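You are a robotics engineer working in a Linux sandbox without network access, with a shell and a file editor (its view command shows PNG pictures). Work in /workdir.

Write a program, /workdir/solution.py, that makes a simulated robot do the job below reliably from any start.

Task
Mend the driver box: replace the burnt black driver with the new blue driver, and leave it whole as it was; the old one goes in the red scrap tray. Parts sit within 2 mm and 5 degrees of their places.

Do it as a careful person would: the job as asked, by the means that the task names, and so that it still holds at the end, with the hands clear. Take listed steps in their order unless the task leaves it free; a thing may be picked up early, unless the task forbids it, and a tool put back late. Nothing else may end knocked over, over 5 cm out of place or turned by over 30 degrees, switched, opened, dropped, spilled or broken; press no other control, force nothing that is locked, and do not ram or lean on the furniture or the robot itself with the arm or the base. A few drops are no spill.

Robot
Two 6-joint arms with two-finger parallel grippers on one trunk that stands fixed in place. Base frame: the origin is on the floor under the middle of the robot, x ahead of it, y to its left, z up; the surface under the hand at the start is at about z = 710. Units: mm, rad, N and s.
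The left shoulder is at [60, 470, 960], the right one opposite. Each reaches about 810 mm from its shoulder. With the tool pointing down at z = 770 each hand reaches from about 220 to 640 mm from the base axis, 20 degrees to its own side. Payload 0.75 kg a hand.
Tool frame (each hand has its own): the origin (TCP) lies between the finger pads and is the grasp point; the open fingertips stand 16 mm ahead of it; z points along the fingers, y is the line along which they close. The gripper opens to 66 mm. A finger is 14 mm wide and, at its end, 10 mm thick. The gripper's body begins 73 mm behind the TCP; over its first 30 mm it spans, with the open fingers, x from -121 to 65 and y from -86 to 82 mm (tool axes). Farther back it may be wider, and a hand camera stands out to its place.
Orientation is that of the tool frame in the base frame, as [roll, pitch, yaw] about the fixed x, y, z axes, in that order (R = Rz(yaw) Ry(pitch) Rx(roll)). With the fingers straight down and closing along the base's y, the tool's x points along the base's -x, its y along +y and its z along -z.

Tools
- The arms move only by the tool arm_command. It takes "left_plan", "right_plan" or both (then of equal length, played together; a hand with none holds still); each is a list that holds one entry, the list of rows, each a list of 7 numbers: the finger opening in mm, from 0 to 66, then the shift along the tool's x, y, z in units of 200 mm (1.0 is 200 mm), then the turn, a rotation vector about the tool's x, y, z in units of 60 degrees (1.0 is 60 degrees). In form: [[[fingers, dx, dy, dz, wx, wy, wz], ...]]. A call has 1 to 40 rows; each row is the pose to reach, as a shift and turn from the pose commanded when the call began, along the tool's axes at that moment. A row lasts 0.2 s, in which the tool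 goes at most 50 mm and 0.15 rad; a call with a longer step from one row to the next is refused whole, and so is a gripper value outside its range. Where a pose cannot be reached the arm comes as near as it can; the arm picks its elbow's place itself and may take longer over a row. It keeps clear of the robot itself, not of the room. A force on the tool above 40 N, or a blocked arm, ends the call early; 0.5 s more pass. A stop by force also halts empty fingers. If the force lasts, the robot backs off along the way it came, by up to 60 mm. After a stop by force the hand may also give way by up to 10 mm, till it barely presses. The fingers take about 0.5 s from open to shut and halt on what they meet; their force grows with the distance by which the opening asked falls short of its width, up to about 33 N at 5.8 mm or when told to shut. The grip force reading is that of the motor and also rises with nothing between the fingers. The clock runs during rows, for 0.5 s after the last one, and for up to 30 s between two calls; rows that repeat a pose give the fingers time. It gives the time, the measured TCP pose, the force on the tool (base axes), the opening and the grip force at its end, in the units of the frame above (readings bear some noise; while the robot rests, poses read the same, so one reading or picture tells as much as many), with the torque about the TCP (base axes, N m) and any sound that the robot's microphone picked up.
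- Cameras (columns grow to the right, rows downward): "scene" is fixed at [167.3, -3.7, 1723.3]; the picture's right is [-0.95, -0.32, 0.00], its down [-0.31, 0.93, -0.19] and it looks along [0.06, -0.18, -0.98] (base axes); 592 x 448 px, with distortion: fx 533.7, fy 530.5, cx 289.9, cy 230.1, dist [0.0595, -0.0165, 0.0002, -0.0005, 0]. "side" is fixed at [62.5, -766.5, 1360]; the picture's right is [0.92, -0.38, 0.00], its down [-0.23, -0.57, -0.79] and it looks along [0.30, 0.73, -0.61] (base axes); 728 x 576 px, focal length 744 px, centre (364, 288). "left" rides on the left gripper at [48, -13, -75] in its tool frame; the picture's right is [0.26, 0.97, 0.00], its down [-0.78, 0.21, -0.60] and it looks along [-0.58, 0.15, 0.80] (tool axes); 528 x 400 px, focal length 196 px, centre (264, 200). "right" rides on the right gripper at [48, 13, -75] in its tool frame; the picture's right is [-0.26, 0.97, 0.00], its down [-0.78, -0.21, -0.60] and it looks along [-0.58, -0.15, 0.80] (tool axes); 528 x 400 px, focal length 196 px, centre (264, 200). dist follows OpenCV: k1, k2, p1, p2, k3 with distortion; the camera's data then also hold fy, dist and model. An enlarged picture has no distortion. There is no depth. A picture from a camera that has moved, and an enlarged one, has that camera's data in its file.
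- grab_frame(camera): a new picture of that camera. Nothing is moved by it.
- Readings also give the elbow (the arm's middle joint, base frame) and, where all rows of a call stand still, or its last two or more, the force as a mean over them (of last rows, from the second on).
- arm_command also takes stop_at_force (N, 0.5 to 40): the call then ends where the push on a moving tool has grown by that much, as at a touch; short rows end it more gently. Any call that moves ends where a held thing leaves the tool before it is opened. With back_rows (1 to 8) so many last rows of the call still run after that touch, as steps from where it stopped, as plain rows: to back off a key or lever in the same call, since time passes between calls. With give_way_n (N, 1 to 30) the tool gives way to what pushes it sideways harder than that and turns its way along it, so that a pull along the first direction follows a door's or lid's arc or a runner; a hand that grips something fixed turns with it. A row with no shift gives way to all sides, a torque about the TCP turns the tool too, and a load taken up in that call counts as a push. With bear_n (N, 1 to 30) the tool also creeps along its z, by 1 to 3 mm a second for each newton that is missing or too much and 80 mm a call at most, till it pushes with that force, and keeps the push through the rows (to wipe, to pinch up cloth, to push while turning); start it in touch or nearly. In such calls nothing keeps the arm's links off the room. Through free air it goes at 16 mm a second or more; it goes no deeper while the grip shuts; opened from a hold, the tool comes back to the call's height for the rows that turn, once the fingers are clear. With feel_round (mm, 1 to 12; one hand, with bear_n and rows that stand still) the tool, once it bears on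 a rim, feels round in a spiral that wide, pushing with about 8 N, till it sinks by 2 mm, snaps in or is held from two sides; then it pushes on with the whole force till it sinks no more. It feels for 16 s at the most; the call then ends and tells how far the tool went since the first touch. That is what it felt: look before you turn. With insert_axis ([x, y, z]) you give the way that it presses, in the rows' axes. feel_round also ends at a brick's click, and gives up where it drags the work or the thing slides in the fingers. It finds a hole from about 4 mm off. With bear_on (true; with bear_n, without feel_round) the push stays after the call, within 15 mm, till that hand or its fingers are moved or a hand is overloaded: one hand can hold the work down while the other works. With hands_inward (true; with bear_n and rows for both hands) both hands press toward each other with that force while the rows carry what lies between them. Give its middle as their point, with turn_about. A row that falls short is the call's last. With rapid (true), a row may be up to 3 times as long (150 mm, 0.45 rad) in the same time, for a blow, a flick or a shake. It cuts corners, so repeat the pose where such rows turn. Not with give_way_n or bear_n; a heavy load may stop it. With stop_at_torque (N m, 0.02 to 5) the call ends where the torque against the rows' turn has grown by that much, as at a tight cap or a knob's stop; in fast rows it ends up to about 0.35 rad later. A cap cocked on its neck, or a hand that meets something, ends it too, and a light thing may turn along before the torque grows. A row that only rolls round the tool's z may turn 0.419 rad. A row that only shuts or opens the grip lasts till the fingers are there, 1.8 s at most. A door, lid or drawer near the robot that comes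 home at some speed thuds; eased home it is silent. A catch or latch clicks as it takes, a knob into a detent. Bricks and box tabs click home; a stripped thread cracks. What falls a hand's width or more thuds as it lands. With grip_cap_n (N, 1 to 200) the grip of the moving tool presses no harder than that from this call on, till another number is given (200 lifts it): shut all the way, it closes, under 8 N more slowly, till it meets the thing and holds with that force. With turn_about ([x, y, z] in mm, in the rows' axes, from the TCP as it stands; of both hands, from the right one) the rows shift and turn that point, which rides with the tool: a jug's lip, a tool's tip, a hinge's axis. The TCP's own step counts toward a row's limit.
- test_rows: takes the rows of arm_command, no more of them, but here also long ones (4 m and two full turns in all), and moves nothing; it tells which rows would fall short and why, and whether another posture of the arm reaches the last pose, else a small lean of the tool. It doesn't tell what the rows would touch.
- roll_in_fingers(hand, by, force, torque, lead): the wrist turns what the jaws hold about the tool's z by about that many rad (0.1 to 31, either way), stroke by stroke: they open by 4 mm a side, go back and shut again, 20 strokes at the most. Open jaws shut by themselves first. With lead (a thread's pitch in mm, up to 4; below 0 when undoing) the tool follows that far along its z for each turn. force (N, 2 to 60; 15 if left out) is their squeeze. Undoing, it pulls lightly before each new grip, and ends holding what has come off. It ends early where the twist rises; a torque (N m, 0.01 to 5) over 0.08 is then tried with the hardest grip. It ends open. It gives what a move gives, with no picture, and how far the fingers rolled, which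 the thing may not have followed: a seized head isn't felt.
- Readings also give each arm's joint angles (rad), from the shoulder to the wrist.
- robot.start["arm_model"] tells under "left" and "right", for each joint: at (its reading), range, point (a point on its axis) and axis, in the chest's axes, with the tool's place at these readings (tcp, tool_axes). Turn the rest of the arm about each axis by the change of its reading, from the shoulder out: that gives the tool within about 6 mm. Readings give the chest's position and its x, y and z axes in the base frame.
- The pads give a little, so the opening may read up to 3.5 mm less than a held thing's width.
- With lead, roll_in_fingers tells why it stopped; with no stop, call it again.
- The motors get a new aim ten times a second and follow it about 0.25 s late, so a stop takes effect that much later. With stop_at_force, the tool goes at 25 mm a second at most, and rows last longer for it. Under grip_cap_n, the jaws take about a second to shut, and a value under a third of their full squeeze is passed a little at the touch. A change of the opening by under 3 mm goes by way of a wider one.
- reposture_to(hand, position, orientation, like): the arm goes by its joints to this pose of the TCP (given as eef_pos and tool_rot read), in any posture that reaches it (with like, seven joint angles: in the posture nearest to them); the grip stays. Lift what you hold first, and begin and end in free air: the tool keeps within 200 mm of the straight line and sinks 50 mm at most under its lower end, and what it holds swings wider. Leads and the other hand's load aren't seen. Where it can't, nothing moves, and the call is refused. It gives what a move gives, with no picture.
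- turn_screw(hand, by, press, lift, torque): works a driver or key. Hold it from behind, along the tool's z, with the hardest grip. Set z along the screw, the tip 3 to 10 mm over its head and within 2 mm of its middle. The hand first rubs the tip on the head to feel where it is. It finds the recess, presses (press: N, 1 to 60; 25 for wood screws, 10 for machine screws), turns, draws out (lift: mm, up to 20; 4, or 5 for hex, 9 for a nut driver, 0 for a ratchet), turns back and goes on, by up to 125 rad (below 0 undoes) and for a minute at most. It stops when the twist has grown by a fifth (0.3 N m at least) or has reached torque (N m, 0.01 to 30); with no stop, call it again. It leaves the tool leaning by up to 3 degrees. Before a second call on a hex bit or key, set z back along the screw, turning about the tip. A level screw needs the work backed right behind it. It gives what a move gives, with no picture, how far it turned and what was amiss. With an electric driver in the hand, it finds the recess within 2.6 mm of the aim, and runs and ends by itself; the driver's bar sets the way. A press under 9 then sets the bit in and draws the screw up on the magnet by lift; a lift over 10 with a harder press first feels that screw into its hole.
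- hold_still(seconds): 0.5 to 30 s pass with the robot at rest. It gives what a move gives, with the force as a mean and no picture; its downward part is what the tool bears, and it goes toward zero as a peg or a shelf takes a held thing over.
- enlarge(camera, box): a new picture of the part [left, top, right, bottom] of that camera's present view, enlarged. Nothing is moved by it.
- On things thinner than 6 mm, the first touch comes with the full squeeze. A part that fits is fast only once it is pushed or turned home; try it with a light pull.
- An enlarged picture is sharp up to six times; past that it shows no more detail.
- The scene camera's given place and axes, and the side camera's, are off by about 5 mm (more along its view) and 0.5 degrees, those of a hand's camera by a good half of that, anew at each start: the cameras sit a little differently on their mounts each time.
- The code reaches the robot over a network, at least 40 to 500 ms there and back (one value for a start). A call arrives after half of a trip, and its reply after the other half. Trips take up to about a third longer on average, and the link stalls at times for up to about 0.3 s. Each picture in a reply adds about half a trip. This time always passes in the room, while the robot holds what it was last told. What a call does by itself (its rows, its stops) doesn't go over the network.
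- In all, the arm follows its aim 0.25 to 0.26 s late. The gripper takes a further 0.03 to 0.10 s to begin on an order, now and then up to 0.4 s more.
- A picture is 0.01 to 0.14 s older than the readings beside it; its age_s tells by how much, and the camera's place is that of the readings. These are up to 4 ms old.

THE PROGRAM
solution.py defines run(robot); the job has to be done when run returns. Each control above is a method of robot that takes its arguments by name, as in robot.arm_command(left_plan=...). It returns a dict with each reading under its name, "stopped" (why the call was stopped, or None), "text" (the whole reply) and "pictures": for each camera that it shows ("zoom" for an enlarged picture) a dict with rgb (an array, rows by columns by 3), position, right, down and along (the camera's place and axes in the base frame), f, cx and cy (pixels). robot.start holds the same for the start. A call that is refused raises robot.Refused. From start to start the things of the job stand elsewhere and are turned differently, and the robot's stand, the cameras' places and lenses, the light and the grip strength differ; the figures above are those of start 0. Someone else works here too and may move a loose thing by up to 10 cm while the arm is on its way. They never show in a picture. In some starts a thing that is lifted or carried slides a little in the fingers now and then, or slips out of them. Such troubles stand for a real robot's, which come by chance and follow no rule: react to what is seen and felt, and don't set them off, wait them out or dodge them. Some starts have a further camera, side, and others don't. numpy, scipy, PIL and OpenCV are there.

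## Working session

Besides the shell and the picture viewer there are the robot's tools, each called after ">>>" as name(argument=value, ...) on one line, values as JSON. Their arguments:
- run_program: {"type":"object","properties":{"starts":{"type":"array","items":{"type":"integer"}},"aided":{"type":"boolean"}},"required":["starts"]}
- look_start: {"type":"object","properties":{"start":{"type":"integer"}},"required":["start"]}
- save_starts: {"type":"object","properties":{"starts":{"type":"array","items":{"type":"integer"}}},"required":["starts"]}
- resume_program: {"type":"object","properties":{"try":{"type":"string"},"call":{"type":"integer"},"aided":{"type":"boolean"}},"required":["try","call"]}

Start 0 reads:
time_s: 0.0
left_eef_pos: [348.9, 58.5, 975.6]
left_tool_rot: [3.129, -0.007, 3.141]
left_ft_force: [-0.1, 0.0, 0.3]
left_wrist_torque: [0.0, 0.01, -0.01]
left_grip_width: 65.9
left_grip_force: 0.1
left_joint angles: [0.96, 0.541, 0.0, 1.066, -0.002, 1.548, 0.958]
left_elbow: [178.5, 303.6, 1184.7]
right_eef_pos: [357.4, -217.3, 962.4]
right_tool_rot: [-3.135, -0.005, -3.14]
right_ft_force: [-0.3, -0.6, 0.5]
right_wrist_torque: [-0.03, -0.02, 0.0]
right_grip_width: 66.1
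right_grip_force: 0.1
right_joint angles: [0.705, 0.152, 0.0, 1.707, 0.0, 1.292, 0.702]
right_elbow: [138.9, -399.9, 1249.4]
chest position: [0.1, 0.0, 959.9]
chest axes: [[1.0, -0.0002, 0.0], [0.0002, 1.0, 0.0], [0.0, 0.0, 1.0]]
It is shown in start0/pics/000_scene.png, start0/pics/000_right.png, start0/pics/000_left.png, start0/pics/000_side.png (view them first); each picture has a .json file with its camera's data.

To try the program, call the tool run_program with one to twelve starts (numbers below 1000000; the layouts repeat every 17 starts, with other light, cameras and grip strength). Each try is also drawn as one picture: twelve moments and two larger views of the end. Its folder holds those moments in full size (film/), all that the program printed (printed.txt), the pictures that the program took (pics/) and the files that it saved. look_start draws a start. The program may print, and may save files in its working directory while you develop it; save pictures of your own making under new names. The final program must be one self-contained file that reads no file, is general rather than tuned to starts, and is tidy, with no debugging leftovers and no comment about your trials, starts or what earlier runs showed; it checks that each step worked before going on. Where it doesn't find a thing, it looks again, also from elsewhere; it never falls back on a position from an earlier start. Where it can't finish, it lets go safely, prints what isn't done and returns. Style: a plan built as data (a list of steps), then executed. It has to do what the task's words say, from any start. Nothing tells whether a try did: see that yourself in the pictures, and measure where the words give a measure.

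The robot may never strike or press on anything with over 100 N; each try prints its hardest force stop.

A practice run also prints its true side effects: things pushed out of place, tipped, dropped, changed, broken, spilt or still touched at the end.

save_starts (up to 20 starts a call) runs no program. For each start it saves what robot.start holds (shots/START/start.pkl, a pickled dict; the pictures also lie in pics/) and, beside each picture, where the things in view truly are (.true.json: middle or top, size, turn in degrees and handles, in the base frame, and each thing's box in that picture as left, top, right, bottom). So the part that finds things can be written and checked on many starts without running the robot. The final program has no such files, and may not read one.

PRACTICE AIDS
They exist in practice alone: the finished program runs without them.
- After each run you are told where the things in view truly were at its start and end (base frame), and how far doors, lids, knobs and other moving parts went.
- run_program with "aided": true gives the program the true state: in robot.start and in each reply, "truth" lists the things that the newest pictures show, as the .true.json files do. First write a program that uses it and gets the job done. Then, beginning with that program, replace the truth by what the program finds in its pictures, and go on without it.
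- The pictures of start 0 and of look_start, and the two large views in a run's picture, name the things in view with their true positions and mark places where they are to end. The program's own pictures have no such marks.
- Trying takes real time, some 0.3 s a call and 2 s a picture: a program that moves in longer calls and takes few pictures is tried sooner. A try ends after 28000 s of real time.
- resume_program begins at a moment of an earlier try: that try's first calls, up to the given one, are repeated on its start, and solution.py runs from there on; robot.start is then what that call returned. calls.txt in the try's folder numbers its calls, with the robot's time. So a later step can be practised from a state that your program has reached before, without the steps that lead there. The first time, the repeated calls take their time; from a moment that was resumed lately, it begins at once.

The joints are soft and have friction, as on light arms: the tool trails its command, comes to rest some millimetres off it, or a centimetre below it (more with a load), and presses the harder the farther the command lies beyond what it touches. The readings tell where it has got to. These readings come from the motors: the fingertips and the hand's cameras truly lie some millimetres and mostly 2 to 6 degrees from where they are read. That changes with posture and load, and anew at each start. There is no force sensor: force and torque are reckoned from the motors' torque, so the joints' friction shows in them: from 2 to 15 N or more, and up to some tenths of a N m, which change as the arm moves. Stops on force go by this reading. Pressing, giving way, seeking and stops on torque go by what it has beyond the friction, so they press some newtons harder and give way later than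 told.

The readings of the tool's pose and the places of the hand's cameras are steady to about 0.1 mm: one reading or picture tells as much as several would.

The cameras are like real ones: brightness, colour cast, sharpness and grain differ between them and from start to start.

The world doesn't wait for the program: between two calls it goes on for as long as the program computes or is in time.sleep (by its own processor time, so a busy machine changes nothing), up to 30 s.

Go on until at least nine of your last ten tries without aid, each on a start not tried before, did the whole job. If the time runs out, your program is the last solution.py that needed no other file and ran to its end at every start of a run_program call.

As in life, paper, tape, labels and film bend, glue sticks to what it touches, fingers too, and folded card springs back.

```bash
cd /workdir; ls -laR . | head -60; for f in start0/pics/*.json; do echo $f; cat $f; echo; done; nproc; free -g; python3 -V
```

```text
.:
total 16
drwxr-xr-x  4 agent agent 4096 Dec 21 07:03 .
drwxr-xr-x 22 root  root  4096 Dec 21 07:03 ..
drwxr-xr-x  2 agent agent 4096 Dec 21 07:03 pics
drwxr-xr-x  3 agent agent 4096 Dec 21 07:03 start0

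./pics:
total 8
drwxr-xr-x 2 agent agent 4096 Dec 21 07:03 .
drwxr-xr-x 4 agent agent 4096 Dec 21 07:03 ..

./start0:
total 12
drwxr-xr-x 3 agent agent 4096 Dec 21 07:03 .
drwxr-xr-x 4 agent agent 4096 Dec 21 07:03 ..
drwxr-xr-x 2 agent agent 4096 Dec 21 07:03 pics

./start0/pics:
total 1432
drwxr-xr-x 2 agent agent   4096 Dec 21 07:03 .
drwxr-xr-x 3 agent agent   4096 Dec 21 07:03 ..
-rw-r--r-- 1 agent agent    194 Jan  1  1970 000_left.json
-rw-r--r-- 1 agent agent 274723 Jan  1  1970 000_left.png
-rw-r--r-- 1 agent agent    196 Jan  1  1970 000_right.json
-rw-r--r-- 1 agent agent 281254 Jan  1  1970 000_right.png
-rw-r--r-- 1 agent agent    274 Jan  1  1970 000_scene.json
-rw-r--r-- 1 agent agent 348943 Jan  1  1970 000_scene.png
-rw-r--r-- 1 agent agent    196 Jan  1  1970 000_side.json
-rw-r--r-- 1 agent agent 526911 Jan  1  1970 000_side.png
start0/pics/000_left.json
{"position": [301.9, 45.5, 1050.3], "right": [-0.256, 0.9666, 0.0138], "down": [0.7799, 0.1981, 0.5937], "along": [0.5711, 0.1628, -0.8046], "f": 195.6, "cx": 264.0, "cy": 200.0, "age_s": 0.022}
start0/pics/000_right.json
{"position": [309.6, -204.8, 1036.6], "right": [0.2538, 0.9672, -0.0086], "down": [0.78, -0.1994, 0.5931], "along": [0.5719, -0.1572, -0.8051], "f": 195.6, "cx": 264.0, "cy": 200.0, "age_s": 0.03}
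start0/pics/000_scene.json
{"position": [167.3, -3.7, 1723.3], "right": [-0.9478, -0.3189, 0.0], "down": [-0.3129, 0.9298, -0.1938], "along": [0.0618, -0.1836, -0.981], "f": 533.7, "cx": 289.9, "cy": 230.1, "fy": 530.5, "dist": [0.0595, -0.0165, 0.0002, -0.0005, 0], "model": "radial", "age_s": 0.097}
start0/pics/000_side.json
{"position": [62.5, -766.5, 1360.0], "right": [0.9247, -0.3807, 0.0], "down": [-0.2336, -0.5674, -0.7896], "along": [0.3006, 0.7302, -0.6136], "f": 744.4, "cx": 364.0, "cy": 288.0, "age_s": 0.112}
2
               total        used        free      shared  buff/cache   available
Mem:               3           0           3           0           0           3
Swap:              0           0           0
Python 3.13.15
```

View /workdir/start0/pics/000_scene.png

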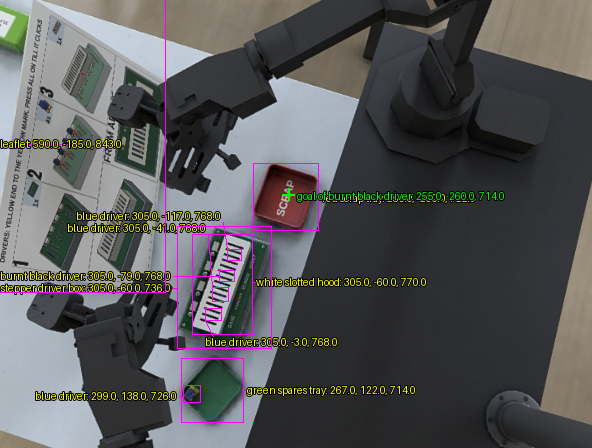

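View /workdir/start0/pics/000_side.png

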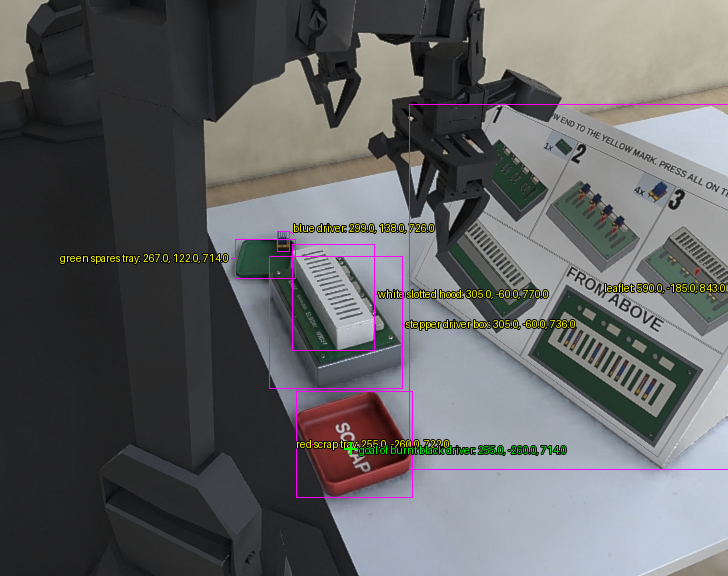

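View /workdir/start0/pics/000_left.png

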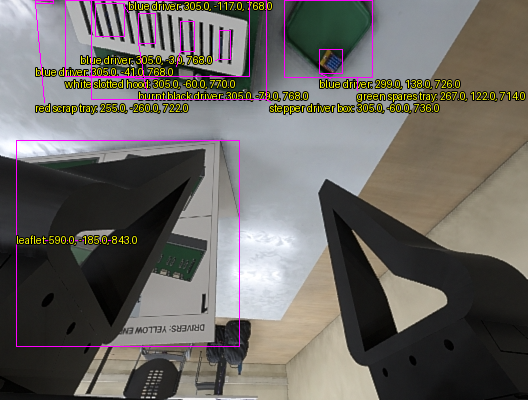

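View /workdir/start0/pics/000_right.png

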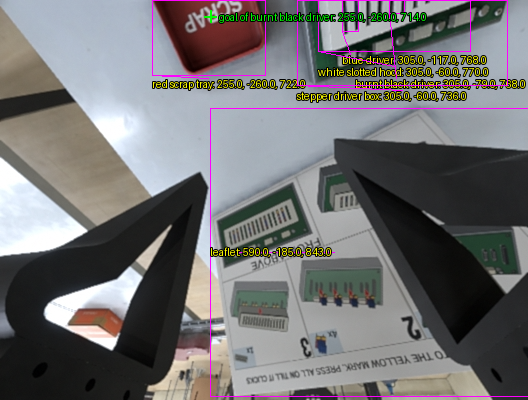

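>>> save_starts(starts=[0,1,2,3,4,5,6,7,8,9,10,11,12,13,14,15,16])

```text
shots/0: start.pkl, pics/000_scene.true.json, pics/000_right.true.json, pics/000_left.true.json, pics/000_side.true.json
shots/1: start.pkl, pics/000_scene.true.json, pics/000_right.true.json, pics/000_left.true.json, pics/000_side.true.json
shots/2: start.pkl, pics/000_scene.true.json, pics/000_right.true.json, pics/000_left.true.json, pics/000_side.true.json
shots/3: start.pkl, pics/000_scene.true.json, pics/000_right.true.json, pics/000_left.true.json, pics/000_side.true.json
shots/4: start.pkl, pics/000_scene.true.json, pics/000_right.true.json, pics/000_left.true.json, pics/000_side.true.json
shots/5: start.pkl, pics/000_scene.true.json, pics/000_right.true.json, pics/000_left.true.json, pics/000_side.true.json
shots/6: start.pkl, pics/000_scene.true.json, pics/000_right.true.json, pics/000_left.true.json, pics/000_side.true.json
shots/7: start.pkl, pics/000_scene.true.json, pics/000_right.true.json, pics/000_left.true.json, pics/000_side.true.json
shots/8: start.pkl, pics/000_scene.true.json, pics/000_right.true.json, pics/000_left.true.json, pics/000_side.true.json
shots/9: start.pkl, pics/000_scene.true.json, pics/000_right.true.json, pics/000_left.true.json, pics/000_side.true.json
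shots/10: start.pkl, pics/000_scene.true.json, pics/000_right.true.json, pics/000_left.true.json, pics/000_side.true.json
shots/11: start.pkl, pics/000_scene.true.json, pics/000_right.true.json, pics/000_left.true.json, pics/000_side.true.json
shots/12: start.pkl, pics/000_scene.true.json, pics/000_right.true.json, pics/000_left.true.json, pics/000_side.true.json
shots/13: start.pkl, pics/000_scene.true.json, pics/000_right.true.json, pics/000_left.true.json, pics/000_side.true.json
shots/14: start.pkl, pics/000_scene.true.json, pics/000_right.true.json, pics/000_left.true.json, pics/000_side.true.json
shots/15: start.pkl, pics/000_scene.true.json, pics/000_right.true.json, pics/000_left.true.json, pics/000_side.true.json
shots/16: start.pkl, pics/000_scene.true.json, pics/000_right.true.json, pics/000_left.true.json, pics/000_side.true.json
```

```bash
cd /workdir; ls -R shots/0; cat shots/0/pics/000_scene.true.json; echo; python3 -c "
import pickle
d=pickle.load(open('shots/0/start.pkl','rb'))
for k,v in d.items():
    if k=='pictures':
        for c,p in v.items(): print(c,{a:(b if a!='rgb' else b.shape) for a,b in p.items()})
    else: print(k,repr(v))
"
```

```text
shots/0:
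pics
start.pkl

shots/0/pics:
000_left.json
000_left.png
000_left.true.json
000_right.json
000_right.png
000_right.true.json
000_scene.json
000_scene.png
000_scene.true.json
000_side.json
000_side.png
000_side.true.json
{"time_s": 0.0, "things": [{"name": "blue driver", "centre": [305.0, -3.0, 768.0], "size": [18.0, 24.0, 25.0], "yaw": -90.0, "tilt": 0, "foot_top_z": [755.0, 780.0], "box": [205, 308, 221, 320]}, {"name": "blue driver", "centre": [305.0, -41.0, 768.0], "size": [18.0, 24.0, 25.0], "yaw": -90.0, "tilt": 0, "foot_top_z": [755.0, 780.0], "box": [212, 287, 228, 301]}, {"name": "blue driver", "centre": [299.0, 138.0, 726.0], "size": [18.0, 24.0, 25.0], "yaw": -18.0, "tilt": 0, "foot_top_z": [714.0, 739.0], "box": [183, 385, 200, 402]}, {"name": "blue driver", "centre": [305.0, -117.0, 768.0], "size": [18.0, 24.0, 25.0], "yaw": -90.0, "tilt": 0, "foot_top_z": [755.0, 780.0], "box": [227, 249, 241, 260]}, {"name": "white slotted hood", "centre": [305.0, -60.0, 770.0], "size": [170.0, 48.0, 35.0], "yaw": -90.0, "tilt": 0, "foot_top_z": [752.0, 787.0], "box": [192, 234, 252, 334]}, {"name": "burnt black driver", "centre": [305.0, -79.0, 768.0], "size": [18.0, 24.0, 25.0], "yaw": -90.0, "tilt": 0, "foot_top_z": [755.0, 780.0], "box": [219, 270, 234, 281]}, {"name": "red scrap tray", "top": [255.0, -260.0, 714.0], "size": [100.0, 90.0], "yaw": -90.0}, {"name": "red scrap tray", "centre": [255.0, -260.0, 722.0], "size": [110.0, 100.0, 25.0], "yaw": -90.0, "tilt": 0, "foot_top_z": [710.0, 735.0], "box": [253, 163, 318, 230]}, {"name": "stepper driver box", "centre": [305.0, -60.0, 736.0], "size": [200.0, 110.0, 53.0], "yaw": -90.0, "tilt": 0, "foot_top_z": [710.0, 763.0], "box": [177, 226, 271, 348]}, {"name": "green spares tray", "centre": [267.0, 122.0, 714.0], "size":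 [90.0, 80.0, 9.0], "yaw": -114.0, "tilt": 0, "foot_top_z": [710.0, 719.0], "box": [181, 358, 243, 422]}, {"name": "leaflet", "centre": [590.0, -185.0, 843.0], "size": [420.0, 193.0, 265.0], "yaw": -75.0, "tilt": 0, "foot_top_z": [710.0, 975.0], "box": [-14, -3, 165, 292]}]}
stopped None
text 'time_s: 0.0\nleft_eef_pos: [348.9, 58.5, 975.6]\nleft_tool_rot: [3.129, -0.007, 3.141]\nleft_ft_force: [-0.1, 0.0, 0.3]\nleft_wrist_torque: [0.0, 0.01, -0.01]\nleft_grip_width: 65.9\nleft_grip_force: 0.1\nleft_joint angles: [0.96, 0.541, 0.0, 1.066, -0.002, 1.548, 0.958]\nleft_elbow: [178.5, 303.6, 1184.7]\nright_eef_pos: [357.4, -217.3, 962.4]\nright_tool_rot: [-3.135, -0.005, -3.14]\nright_ft_force: [-0.3, -0.6, 0.5]\nright_wrist_torque: [-0.03, -0.02, 0.0]\nright_grip_width: 66.1\nright_grip_force: 0.1\nright_joint angles: [0.705, 0.152, 0.0, 1.707, 0.0, 1.292, 0.702]\nright_elbow: [138.9, -399.9, 1249.4]\nchest position: [0.1, 0.0, 959.9]\nchest axes: [[1.0, -0.0002, 0.0], [0.0002, 1.0, 0.0], [0.0, 0.0, 1.0]]'
time_s 0.0
left_eef_pos [348.9, 58.5, 975.6]
left_tool_rot [3.129, -0.007, 3.141]
left_ft_force [-0.1, 0.0, 0.3]
left_wrist_torque [0.0, 0.01, -0.01]
left_grip_width 65.9
left_grip_force 0.1
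left_joint angles [0.96, 0.541, 0.0, 1.066, -0.002, 1.548, 0.958]
left_elbow [178.5, 303.6, 1184.7]
right_eef_pos [357.4, -217.3, 962.4]
right_tool_rot [-3.135, -0.005, -3.14]
right_ft_force [-0.3, -0.6, 0.5]
right_wrist_torque [-0.03, -0.02, 0.0]
right_grip_width 66.1
right_grip_force 0.1
right_joint angles [0.705, 0.152, 0.0, 1.707, 0.0, 1.292, 0.702]
right_elbow [138.9, -399.9, 1249.4]
chest position [0.1, 0.0, 959.9]
chest axes [[1.0, -0.0002, 0.0], [0.0002, 1.0, 0.0], [0.0, 0.0, 1.0]]
scene {'position': array([ 167.3,   -3.7, 1723.3]), 'right': array([-0.9478, -0.3189,  0.    ]), 'down': array([-0.3129,  0.9298, -0.1938]), 'along': array([ 0.0618, -0.1836, -0.981 ]), 'f': 533.7, 'cx': 289.9, 'cy': 230.1, 'fy': 530.5, 'dist': array([ 0.0595, -0.0165,  0.0002, -0.0005,  0.    ]), 'model': 'radial', 'age_s': 0.097, 'rgb': (448, 592, 3)}
right {'position': array([ 309.6, -204.8, 1036.6]), 'right': array([ 0.2538,  0.9672, -0.0086]), 'down': array([ 0.78  , -0.1994,  0.5931]), 'along': array([ 0.5719, -0.1572, -0.8051]), 'f': 195.6, 'cx': 264.0, 'cy': 200.0, 'age_s': 0.03, 'rgb': (400, 528, 3)}
left {'position': array([ 301.9,   45.5, 1050.3]), 'right': array([-0.256 ,  0.9666,  0.0138]), 'down': array([0.7799, 0.1981, 0.5937]), 'along': array([ 0.5711,  0.1628, -0.8046]), 'f': 195.6, 'cx': 264.0, 'cy': 200.0, 'age_s': 0.022, 'rgb': (400, 528, 3)}
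side {'position': array([  62.5, -766.5, 1360. ]), 'right': array([ 0.9247, -0.3807,  0.    ]), 'down': array([-0.2336, -0.5674, -0.7896]), 'along': array([ 0.3006,  0.7302, -0.6136]), 'f': 744.4, 'cx': 364.0, 'cy': 288.0, 'age_s': 0.112, 'rgb': (576, 728, 3)}
arm_model {'left': {'at': [0.95923, 0.5414, 0.0, 1.06657, -0.0014, 1.54828, 0.95871], 'range': [[-3.05433, 3.05433], [-1.81514, 1.22173], [0.0, 0.0], [0.03491, 3.10669], [-3.05433, 3.05433], [-1.8326, 2.19911], [-3.05433, 3.05433]], 'point': [[60.0, 470.0, -48.1], [60.0, 470.0, 0.0], [60.0, 470.0, 0.0], [178.1, 301.6, 226.4], [292.8, 138.0, 219.0], [350.2, 56.2, 215.2], [349.4, 57.5, 110.5]], 'axis': [[0.0, 0.0, -1.0], [0.8188, 0.5741, 0.0], [0.0, 0.0, 0.0], [0.8188, 0.5741, 0.0], [-0.5737, 0.8182, 0.0372], [0.8188, 0.574, 0.0014], [0.0073, -0.0128, 0.9999]], 'slides': [False, False, False, False, False, False, False], 'tcp': [348.8, 58.7, 15.5], 'tool_axes': [[-1.0, -0.0001, 0.0065], [-0.0001, 0.9999, 0.0128], [-0.0065, 0.0128, -0.9999]]}, 'right': {'at': [0.70476, 0.15202, 0.0, 1.70711, -0.0007, 1.29207, 0.7018], 'range': [[-3.05433, 3.05433], [-1.81514, 1.22173], [0.0, 0.0], [0.03491, 3.10669], [-3.05433, 3.05433], [-1.8326, 2.19911], [-3.05433, 3.05433]], 'point': [[60.0, -470.0, -48.0], [60.0, -470.0, 0.0], [60.0, -470.0, 0.0], [139.4, -402.4, 287.5], [285.5, -278.2, 230.7], [358.5, -216.1, 202.2], [357.8, -216.8, 97.5]], 'axis': [[0.0, 0.0, 1.0], [-0.6478, 0.7618, 0.0], [0.0, 0.0, 0.0], [-0.6478, 0.7618, 0.0], [0.7303, 0.6211, -0.2844], [-0.648, 0.7617, -0.0007], [-0.0068, -0.0067, -1.0]], 'slides': [False, False, False, False, False, False, False], 'tcp': [357.3, -217.5, 2.5], 'tool_axes': [[-1.0, -0.0023, 0.006], [-0.0024, 1.0, -0.0067], [-0.006, -0.0067, -1.0]]}}
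```

```bash
cd /workdir; python3 -c "
import json,pickle
for s in range(17):
    t=json.load(open(f'shots/{s}/pics/000_scene.true.json'))
    d=pickle.load(open(f'shots/{s}/start.pkl','rb'))
    print('---',s,list(d['pictures']),d['left_eef_pos'],d['right_eef_pos'],d['chest position'],d['pictures']['scene']['position'],d['pictures']['scene']['rgb'].shape)
    for x in t['things']:
        if 'centre' in x: print('   ',x['name'],x['centre'],x['size'],x['yaw'],x['foot_top_z'])
"
python3 -c "
from PIL import Image
import pickle
for cam,n in (('scene','sc'),('side','sd')):
  ims=[Image.fromarray(pickle.load(open(f'shots/{s}/start.pkl','rb'))['pictures'][cam]['rgb']).resize((592,448)) for s in range(17) if cam in pickle.load(open(f'shots/{s}/start.pkl','rb'))['pictures']]
  for k in range(0,len(ims),9):
    M=Image.new('RGB',(592*3,448*3))
    for i,im in enumerate(ims[k:k+9]): M.paste(im,((i%3)*592,(i//3)*448))
    M.save(f'/tmp/{n}{k}.png')
"
```

```text
--- 0 ['scene', 'right', 'left', 'side'] [348.9, 58.5, 975.6] [357.4, -217.3, 962.4] [0.1, 0.0, 959.9] [ 167.3   -3.7 1723.3] (448, 592, 3)
    blue driver [305.0, -3.0, 768.0] [18.0, 24.0, 25.0] -90.0 [755.0, 780.0]
    blue driver [305.0, -41.0, 768.0] [18.0, 24.0, 25.0] -90.0 [755.0, 780.0]
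    blue driver [299.0, 138.0, 726.0] [18.0, 24.0, 25.0] -18.0 [714.0, 739.0]
    blue driver [305.0, -117.0, 768.0] [18.0, 24.0, 25.0] -90.0 [755.0, 780.0]
    white slotted hood [305.0, -60.0, 770.0] [170.0, 48.0, 35.0] -90.0 [752.0, 787.0]
    burnt black driver [305.0, -79.0, 768.0] [18.0, 24.0, 25.0] -90.0 [755.0, 780.0]
    red scrap tray [255.0, -260.0, 722.0] [110.0, 100.0, 25.0] -90.0 [710.0, 735.0]
    stepper driver box [305.0, -60.0, 736.0] [200.0, 110.0, 53.0] -90.0 [710.0, 763.0]
    green spares tray [267.0, 122.0, 714.0] [90.0, 80.0, 9.0] -114.0 [710.0, 719.0]
    leaflet [590.0, -185.0, 843.0] [420.0, 193.0, 265.0] -75.0 [710.0, 975.0]
--- 1 ['scene', 'right', 'left', 'side'] [286.7, 45.3, 1047.4] [433.2, -297.1, 987.8] [-0.0, 0.0, 959.9] [ 231.4 -266.8 1656.2] (448, 592, 3)
    blue driver [455.0, -3.0, 768.0] [18.0, 24.0, 25.0] -90.0 [755.0, 780.0]
    blue driver [455.0, -41.0, 768.0] [18.0, 24.0, 25.0] -90.0 [755.0, 780.0]
    blue driver [554.0, -67.0, 722.0] [18.0, 24.0, 25.0] 93.0 [710.0, 735.0]
    blue driver [455.0, -117.0, 768.0] [18.0, 24.0, 25.0] -90.0 [755.0, 780.0]
    white slotted hood [455.0, -60.0, 770.0] [170.0, 48.0, 35.0] -90.0 [752.0, 787.0]
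    burnt black driver [455.0, -79.0, 768.0] [18.0, 24.0, 25.0] -90.0 [755.0, 780.0]
    red scrap tray [405.0, -260.0, 722.0] [110.0, 100.0, 25.0] -90.0 [710.0, 735.0]
    stepper driver box [455.0, -60.0, 736.0] [200.0, 110.0, 53.0] -90.0 [710.0, 763.0]
    green spares tray [405.0, 130.0, 714.0] [90.0, 80.0, 9.0] -90.0 [710.0, 719.0]
--- 2 ['scene', 'right', 'left', 'side'] [335.3, 114.1, 1011.4] [352.0, -225.8, 1001.6] [-0.2, 0.1, 960.0] [1.294e+02 5.000e-01 1.647e+03] (448, 592, 3)
    blue driver [355.0, 47.0, 768.0] [18.0, 24.0, 25.0] -90.0 [755.0, 780.0]
    blue driver [355.0, 9.0, 768.0] [18.0, 24.0, 25.0] -90.0 [755.0, 780.0]
    blue driver [481.0, -77.0, 722.0] [18.0, 24.0, 25.0] 46.0 [710.0, 735.0]
    blue driver [355.0, -67.0, 768.0] [18.0, 24.0, 25.0] -90.0 [755.0, 780.0]
    white slotted hood [355.0, -10.0, 770.0] [170.0, 48.0, 35.0] -90.0 [752.0, 787.0]
    burnt black driver [355.0, -29.0, 768.0] [18.0, 24.0, 25.0] -90.0 [755.0, 780.0]
    red scrap tray [305.0, -210.0, 722.0] [110.0, 100.0, 25.0] -90.0 [710.0, 735.0]
    stepper driver box [355.0, -10.0, 736.0] [200.0, 110.0, 53.0] -90.0 [710.0, 763.0]
    green spares tray [305.0, 180.0, 714.0] [90.0, 80.0, 9.0] -90.0 [710.0, 719.0]
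    leaflet [660.0, -89.0, 843.0] [420.0, 193.0, 265.0] -92.0 [710.0, 975.0]
--- 3 ['scene', 'right', 'left', 'side'] [351.7, 226.9, 995.7] [338.1, -105.5, 993.8] [-0.1, -0.1, 960.1] [ -37.7 -232.8 1958.4] (448, 592, 3)
    blue driver [305.0, 97.0, 768.0] [18.0, 24.0, 25.0] -90.0 [755.0, 780.0]
    blue driver [305.0, 59.0, 768.0] [18.0, 24.0, 25.0] -90.0 [755.0, 780.0]
    blue driver [430.0, 165.0, 722.0] [18.0, 24.0, 25.0] 66.0 [710.0, 735.0]
    blue driver [305.0, -17.0, 768.0] [18.0, 24.0, 25.0] -90.0 [755.0, 780.0]
    white slotted hood [305.0, 40.0, 770.0] [170.0, 48.0, 35.0] -90.0 [752.0, 787.0]
    burnt black driver [305.0, 21.0, 768.0] [18.0, 24.0, 25.0] -90.0 [755.0, 780.0]
    red scrap tray [255.0, -160.0, 722.0] [110.0, 100.0, 25.0] -90.0 [710.0, 735.0]
    green spares tray [255.0, 230.0, 714.0] [90.0, 80.0, 9.0] -90.0 [710.0, 719.0]
    stepper driver box [305.0, 40.0, 736.0] [200.0, 110.0, 53.0] -90.0 [710.0, 763.0]
    leaflet [597.0, 36.0, 843.0] [420.0, 193.0, 265.0] -83.0 [710.0, 975.0]
--- 4 ['scene', 'right', 'left', 'side'] [327.2, 135.3, 989.6] [382.1, -169.5, 972.8] [0.0, 0.0, 960.0] [ 206.   117.3 1663.2] (448, 592, 3)
    blue driver [305.0, 47.0, 768.0] [18.0, 24.0, 25.0] -90.0 [755.0, 780.0]
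    blue driver [305.0, 9.0, 768.0] [18.0, 24.0, 25.0] -90.0 [755.0, 780.0]
    blue driver [348.0, 173.0, 726.0] [18.0, 24.0, 25.0] -99.0 [714.0, 739.0]
    blue driver [305.0, -67.0, 768.0] [18.0, 24.0, 25.0] -90.0 [755.0, 780.0]
    white slotted hood [305.0, -10.0, 770.0] [170.0, 48.0, 35.0] -90.0 [752.0, 787.0]
    burnt black driver [305.0, -29.0, 768.0] [18.0, 24.0, 25.0] -90.0 [755.0, 780.0]
    green spares tray [348.0, 173.0, 714.0] [90.0, 80.0, 9.0] -99.0 [710.0, 719.0]
    red scrap tray [255.0, -210.0, 722.0] [110.0, 100.0, 25.0] -90.0 [710.0, 735.0]
    stepper driver box [305.0, -10.0, 736.0] [200.0, 110.0, 53.0] -90.0 [710.0, 763.0]
    leaflet [631.0, -90.0, 843.0] [420.0, 193.0, 265.0] -108.0 [710.0, 975.0]
--- 5 ['scene', 'right', 'left', 'side'] [284.5, 57.0, 1056.6] [414.9, -234.6, 1016.1] [-0.0, -0.1, 960.2] [ 222.1  -35.6 1687.1] (448, 592, 3)
    blue driver [405.0, -3.0, 768.0] [18.0, 24.0, 25.0] -90.0 [755.0, 780.0]
    blue driver [405.0, -41.0, 768.0] [18.0, 24.0, 25.0] -90.0 [755.0, 780.0]
    blue driver [448.0, 95.0, 722.0] [18.0, 24.0, 25.0] 3.0 [710.0, 735.0]
    blue driver [405.0, -117.0, 768.0] [18.0, 24.0, 25.0] -90.0 [755.0, 780.0]
    white slotted hood [405.0, -60.0, 770.0] [170.0, 48.0, 35.0] -90.0 [752.0, 787.0]
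    burnt black driver [405.0, -79.0, 768.0] [18.0, 24.0, 25.0] -90.0 [755.0, 780.0]
    red scrap tray [355.0, -260.0, 722.0] [110.0, 100.0, 25.0] -90.0 [710.0, 735.0]
    stepper driver box [405.0, -60.0, 736.0] [200.0, 110.0, 53.0] -90.0 [710.0, 763.0]
    green spares tray [355.0, 130.0, 714.0] [90.0, 80.0, 9.0] -90.0 [710.0, 719.0]
    leaflet [710.0, -147.0, 843.0] [420.0, 193.0, 265.0] -86.0 [710.0, 975.0]
--- 6 ['scene', 'right', 'left', 'side'] [453.5, 284.3, 1001.9] [345.1, -79.6, 992.2] [-0.1, -0.1, 960.1] [ 653.   430.2 1532. ] (448, 592, 3)
    blue driver [455.0, 97.0, 768.0] [18.0, 24.0, 25.0] -90.0 [755.0, 780.0]
    blue driver [455.0, 59.0, 768.0] [18.0, 24.0, 25.0] -90.0 [755.0, 780.0]
    blue driver [548.0, 242.0, 718.0] [18.0, 24.0, 25.0] 2.0 [708.0, 729.0]
    blue driver [455.0, -17.0, 768.0] [18.0, 24.0, 25.0] -90.0 [755.0, 780.0]
    white slotted hood [455.0, 40.0, 770.0] [170.0, 48.0, 35.0] -90.0 [752.0, 787.0]
    burnt black driver [455.0, 21.0, 768.0] [18.0, 24.0, 25.0] -90.0 [755.0, 780.0]
    green spares tray [479.0, 246.0, 714.0] [90.0, 80.0, 9.0] -70.0 [710.0, 719.0]
    red scrap tray [405.0, -160.0, 722.0] [110.0, 100.0, 25.0] -90.0 [710.0, 735.0]
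    stepper driver box [455.0, 40.0, 736.0] [200.0, 110.0, 53.0] -90.0 [710.0, 763.0]
--- 7 ['scene', 'right', 'left', 'side'] [407.6, 91.1, 959.7] [345.3, -235.5, 982.4] [0.2, 0.2, 960.1] [ 148.1  -63.2 1640. ] (448, 592, 3)
    blue driver [405.0, -3.0, 768.0] [18.0, 24.0, 25.0] -90.0 [755.0, 780.0]
    blue driver [405.0, -41.0, 768.0] [18.0, 24.0, 25.0] -90.0 [755.0, 780.0]
    blue driver [491.0, -83.0, 722.0] [18.0, 24.0, 25.0] 146.0 [710.0, 735.0]
    blue driver [405.0, -117.0, 768.0] [18.0, 24.0, 25.0] -90.0 [755.0, 780.0]
    white slotted hood [405.0, -60.0, 770.0] [170.0, 48.0, 35.0] -90.0 [752.0, 787.0]
    burnt black driver [405.0, -79.0, 768.0] [18.0, 24.0, 25.0] -90.0 [755.0, 780.0]
    green spares tray [355.0, 130.0, 714.0] [90.0, 80.0, 9.0] -90.0 [710.0, 719.0]
    red scrap tray [355.0, -260.0, 722.0] [110.0, 100.0, 25.0] -90.0 [710.0, 735.0]
    stepper driver box [405.0, -60.0, 736.0] [200.0, 110.0, 53.0] -90.0 [710.0, 763.0]
    leaflet [631.0, -68.0, 843.0] [420.0, 193.0, 265.0] -89.0 [710.0, 975.0]
--- 8 ['scene', 'right', 'left', 'side'] [339.9, 99.2, 986.5] [313.2, -165.8, 1058.7] [0.0, -0.2, 960.0] [ 255.2   55.8 1655.1] (448, 592, 3)
    blue driver [455.0, -3.0, 768.0] [18.0, 24.0, 25.0] -90.0 [755.0, 780.0]
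    blue driver [455.0, -41.0, 768.0] [18.0, 24.0, 25.0] -90.0 [755.0, 780.0]
    blue driver [563.0, -56.0, 722.0] [18.0, 24.0, 25.0] -75.0 [710.0, 735.0]
    blue driver [455.0, -117.0, 768.0] [18.0, 24.0, 25.0] -90.0 [755.0, 780.0]
    white slotted hood [455.0, -60.0, 770.0] [170.0, 48.0, 35.0] -90.0 [752.0, 787.0]
    burnt black driver [455.0, -79.0, 768.0] [18.0, 24.0, 25.0] -90.0 [755.0, 780.0]
    green spares tray [405.0, 130.0, 714.0] [90.0, 80.0, 9.0] -90.0 [710.0, 719.0]
    stepper driver box [455.0, -60.0, 736.0] [200.0, 110.0, 53.0] -90.0 [710.0, 763.0]
    red scrap tray [405.0, -260.0, 722.0] [110.0, 100.0, 25.0] -90.0 [710.0, 735.0]
--- 9 ['scene', 'right', 'left', 'side'] [337.0, 109.0, 1014.8] [345.5, -235.8, 1046.4] [-0.1, -0.1, 960.1] [ 732.2  229.1 1541.5] (448, 592, 3)
    blue driver [455.0, -3.0, 768.0] [18.0, 24.0, 25.0] -90.0 [755.0, 780.0]
    blue driver [455.0, -41.0, 768.0] [18.0, 24.0, 25.0] -90.0 [755.0, 780.0]
    blue driver [496.0, 109.0, 726.0] [18.0, 24.0, 25.0] -106.0 [714.0, 739.0]
    blue driver [455.0, -117.0, 768.0] [18.0, 24.0, 25.0] -90.0 [755.0, 780.0]
    white slotted hood [455.0, -60.0, 770.0] [170.0, 48.0, 35.0] -90.0 [752.0, 787.0]
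    burnt black driver [455.0, -79.0, 768.0] [18.0, 24.0, 25.0] -90.0 [755.0, 780.0]
    green spares tray [477.0, 137.0, 714.0] [90.0, 80.0, 9.0] -84.0 [710.0, 719.0]
    red scrap tray [405.0, -260.0, 722.0] [110.0, 100.0, 25.0] -90.0 [710.0, 735.0]
    stepper driver box [455.0, -60.0, 736.0] [200.0, 110.0, 53.0] -90.0 [710.0, 763.0]
    leaflet [710.0, -7.0, 843.0] [420.0, 193.0, 265.0] -72.0 [710.0, 975.0]
--- 10 ['scene', 'right', 'left', 'side'] [359.3, 213.7, 1054.7] [348.0, -63.8, 982.8] [-0.0, -0.1, 959.8] [ 612.9 -366.7 1559.7] (448, 592, 3)
    blue driver [405.0, 147.0, 768.0] [18.0, 24.0, 25.0] -90.0 [755.0, 780.0]
    blue driver [405.0, 109.0, 768.0] [18.0, 24.0, 25.0] -90.0 [755.0, 780.0]
    blue driver [504.0, 247.0, 722.0] [18.0, 24.0, 25.0] 32.0 [710.0, 735.0]
    blue driver [405.0, 33.0, 768.0] [18.0, 24.0, 25.0] -90.0 [755.0, 780.0]
    white slotted hood [405.0, 90.0, 770.0] [170.0, 48.0, 35.0] -90.0 [752.0, 787.0]
    burnt black driver [405.0, 71.0, 768.0] [18.0, 24.0, 25.0] -90.0 [755.0, 780.0]
    red scrap tray [355.0, -110.0, 722.0] [110.0, 100.0, 25.0] -90.0 [710.0, 735.0]
    stepper driver box [405.0, 90.0, 736.0] [200.0, 110.0, 53.0] -90.0 [710.0, 763.0]
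    green spares tray [355.0, 280.0, 714.0] [90.0, 80.0, 9.0] -90.0 [710.0, 719.0]
    leaflet [735.0, -41.0, 843.0] [420.0, 193.0, 265.0] -94.0 [710.0, 975.0]
--- 11 ['scene', 'right', 'left', 'side'] [335.8, 112.7, 1000.4] [452.2, -268.0, 970.0] [-0.1, 0.1, 959.9] [ 913.5  -24.1 1527.6] (448, 592, 3)
    blue driver [455.0, 47.0, 768.0] [18.0, 24.0, 25.0] -90.0 [755.0, 780.0]
    blue driver [455.0, 9.0, 768.0] [18.0, 24.0, 25.0] -90.0 [755.0, 780.0]
    blue driver [497.0, -148.0, 722.0] [18.0, 24.0, 25.0] 172.0 [710.0, 735.0]
    blue driver [455.0, -67.0, 768.0] [18.0, 24.0, 25.0] -90.0 [755.0, 780.0]
    white slotted hood [455.0, -10.0, 770.0] [170.0, 48.0, 35.0] -90.0 [752.0, 787.0]
    burnt black driver [455.0, -29.0, 768.0] [18.0, 24.0, 25.0] -90.0 [755.0, 780.0]
    red scrap tray [405.0, -210.0, 722.0] [110.0, 100.0, 25.0] -90.0 [710.0, 735.0]
    green spares tray [405.0, 180.0, 714.0] [90.0, 80.0, 9.0] -90.0 [710.0, 719.0]
    stepper driver box [455.0, -10.0, 736.0] [200.0, 110.0, 53.0] -90.0 [710.0, 763.0]
    leaflet [759.0, 7.0, 843.0] [420.0, 193.0, 265.0] -91.0 [710.0, 975.0]
--- 12 ['scene', 'right', 'left', 'side'] [328.4, 132.7, 1010.9] [281.3, -69.3, 1050.5] [-0.1, -0.2, 959.9] [ 756.9  121.1 1494.8] (448, 592, 3)
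    blue driver [355.0, 97.0, 768.0] [18.0, 24.0, 25.0] -90.0 [755.0, 780.0]
    blue driver [355.0, 59.0, 768.0] [18.0, 24.0, 25.0] -90.0 [755.0, 780.0]
    blue driver [455.0, 139.0, 722.0] [18.0, 24.0, 25.0] -45.0 [710.0, 735.0]
    blue driver [355.0, -17.0, 768.0] [18.0, 24.0, 25.0] -90.0 [755.0, 780.0]
    white slotted hood [355.0, 40.0, 770.0] [170.0, 48.0, 35.0] -90.0 [752.0, 787.0]
    burnt black driver [355.0, 21.0, 768.0] [18.0, 24.0, 25.0] -90.0 [755.0, 780.0]
    stepper driver box [355.0, 40.0, 736.0] [200.0, 110.0, 53.0] -90.0 [710.0, 763.0]
    green spares tray [305.0, 230.0, 714.0] [90.0, 80.0, 9.0] -90.0 [710.0, 719.0]
    red scrap tray [305.0, -160.0, 722.0] [110.0, 100.0, 25.0] -90.0 [710.0, 735.0]
    leaflet [629.0, -51.0, 843.0] [420.0, 193.0, 265.0] -98.0 [710.0, 975.0]
--- 13 ['scene', 'right', 'left', 'side'] [289.6, 16.9, 1061.5] [332.9, -295.1, 959.7] [-0.1, -0.0, 959.9] [ 147.5 -271.2 2007.1] (448, 592, 3)
    blue driver [455.0, -53.0, 768.0] [18.0, 24.0, 25.0] -90.0 [755.0, 780.0]
    blue driver [455.0, -91.0, 768.0] [18.0, 24.0, 25.0] -90.0 [755.0, 780.0]
    blue driver [555.0, 23.0, 722.0] [18.0, 24.0, 25.0] 77.0 [710.0, 735.0]
    blue driver [455.0, -167.0, 768.0] [18.0, 24.0, 25.0] -90.0 [755.0, 780.0]
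    white slotted hood [455.0, -110.0, 770.0] [170.0, 48.0, 35.0] -90.0 [752.0, 787.0]
    burnt black driver [455.0, -129.0, 768.0] [18.0, 24.0, 25.0] -90.0 [755.0, 780.0]
    red scrap tray [405.0, -310.0, 722.0] [110.0, 100.0, 25.0] -90.0 [710.0, 735.0]
    stepper driver box [455.0, -110.0, 736.0] [200.0, 110.0, 53.0] -90.0 [710.0, 763.0]
    green spares tray [405.0, 80.0, 714.0] [90.0, 80.0, 9.0] -90.0 [710.0, 719.0]
--- 14 ['scene', 'right', 'left', 'side'] [332.9, 121.8, 1038.7] [402.4, -270.8, 974.2] [-0.1, -0.2, 960.0] [ 379.6  -38.2 1699.1] (448, 592, 3)
    blue driver [405.0, -3.0, 768.0] [18.0, 24.0, 25.0] -90.0 [755.0, 780.0]
    blue driver [405.0, -41.0, 768.0] [18.0, 24.0, 25.0] -90.0 [755.0, 780.0]
    blue driver [463.0, 144.0, 722.0] [18.0, 24.0, 25.0] -170.0 [710.0, 735.0]
    blue driver [405.0, -117.0, 768.0] [18.0, 24.0, 25.0] -90.0 [755.0, 780.0]
    white slotted hood [405.0, -60.0, 770.0] [170.0, 48.0, 35.0] -90.0 [752.0, 787.0]
    burnt black driver [405.0, -79.0, 768.0] [18.0, 24.0, 25.0] -90.0 [755.0, 780.0]
    red scrap tray [355.0, -260.0, 722.0] [110.0, 100.0, 25.0] -90.0 [710.0, 735.0]
    stepper driver box [405.0, -60.0, 736.0] [200.0, 110.0, 53.0] -90.0 [710.0, 763.0]
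    leaflet [658.0, -169.0, 843.0] [420.0, 193.0, 265.0] -91.0 [710.0, 975.0]
    green spares tray [355.0, 130.0, 714.0] [90.0, 80.0, 9.0] -90.0 [710.0, 719.0]
--- 15 ['scene', 'right', 'left', 'side'] [349.2, 59.9, 1013.1] [375.3, -282.8, 1047.4] [0.0, -0.2, 959.9] [-232.3 -496.1 1850.6] (448, 592, 3)
    blue driver [355.0, -3.0, 768.0] [18.0, 24.0, 25.0] -90.0 [755.0, 780.0]
    blue driver [355.0, -41.0, 768.0] [18.0, 24.0, 25.0] -90.0 [755.0, 780.0]
    blue driver [460.0, 126.0, 722.0] [18.0, 24.0, 25.0] -84.0 [710.0, 735.0]
    blue driver [355.0, -117.0, 768.0] [18.0, 24.0, 25.0] -90.0 [755.0, 780.0]
    white slotted hood [355.0, -60.0, 770.0] [170.0, 48.0, 35.0] -90.0 [752.0, 787.0]
    burnt black driver [355.0, -79.0, 768.0] [18.0, 24.0, 25.0] -90.0 [755.0, 780.0]
    stepper driver box [355.0, -60.0, 736.0] [200.0, 110.0, 53.0] -90.0 [710.0, 763.0]
    green spares tray [305.0, 130.0, 714.0] [90.0, 80.0, 9.0] -90.0 [710.0, 719.0]
    leaflet [607.0, 49.0, 843.0] [420.0, 193.0, 265.0] -92.0 [710.0, 975.0]
    red scrap tray [305.0, -260.0, 722.0] [110.0, 100.0, 25.0] -90.0 [710.0, 735.0]
--- 16 ['scene', 'right', 'left', 'side'] [349.3, 58.4, 1032.7] [394.2, -276.4, 992.6] [-0.0, 0.1, 960.2] [ -96.3  239.3 1550.7] (448, 592, 3)
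    blue driver [305.0, -3.0, 768.0] [18.0, 24.0, 25.0] -90.0 [755.0, 780.0]
    blue driver [305.0, -41.0, 768.0] [18.0, 24.0, 25.0] -90.0 [755.0, 780.0]
    blue driver [338.0, 117.0, 722.0] [18.0, 24.0, 25.0] -21.0 [710.0, 735.0]
    blue driver [305.0, -117.0, 768.0] [18.0, 24.0, 25.0] -90.0 [755.0, 780.0]
    white slotted hood [305.0, -60.0, 770.0] [170.0, 48.0, 35.0] -90.0 [752.0, 787.0]
    burnt black driver [305.0, -79.0, 768.0] [18.0, 24.0, 25.0] -90.0 [755.0, 780.0]
    red scrap tray [255.0, -260.0, 722.0] [110.0, 100.0, 25.0] -90.0 [710.0, 735.0]
    stepper driver box [305.0, -60.0, 736.0] [200.0, 110.0, 53.0] -90.0 [710.0, 763.0]
    green spares tray [255.0, 130.0, 714.0] [90.0, 80.0, 9.0] -90.0 [710.0, 719.0]
    leaflet [595.0, 6.0, 843.0] [420.0, 193.0, 265.0] -87.0 [710.0, 975.0]
```

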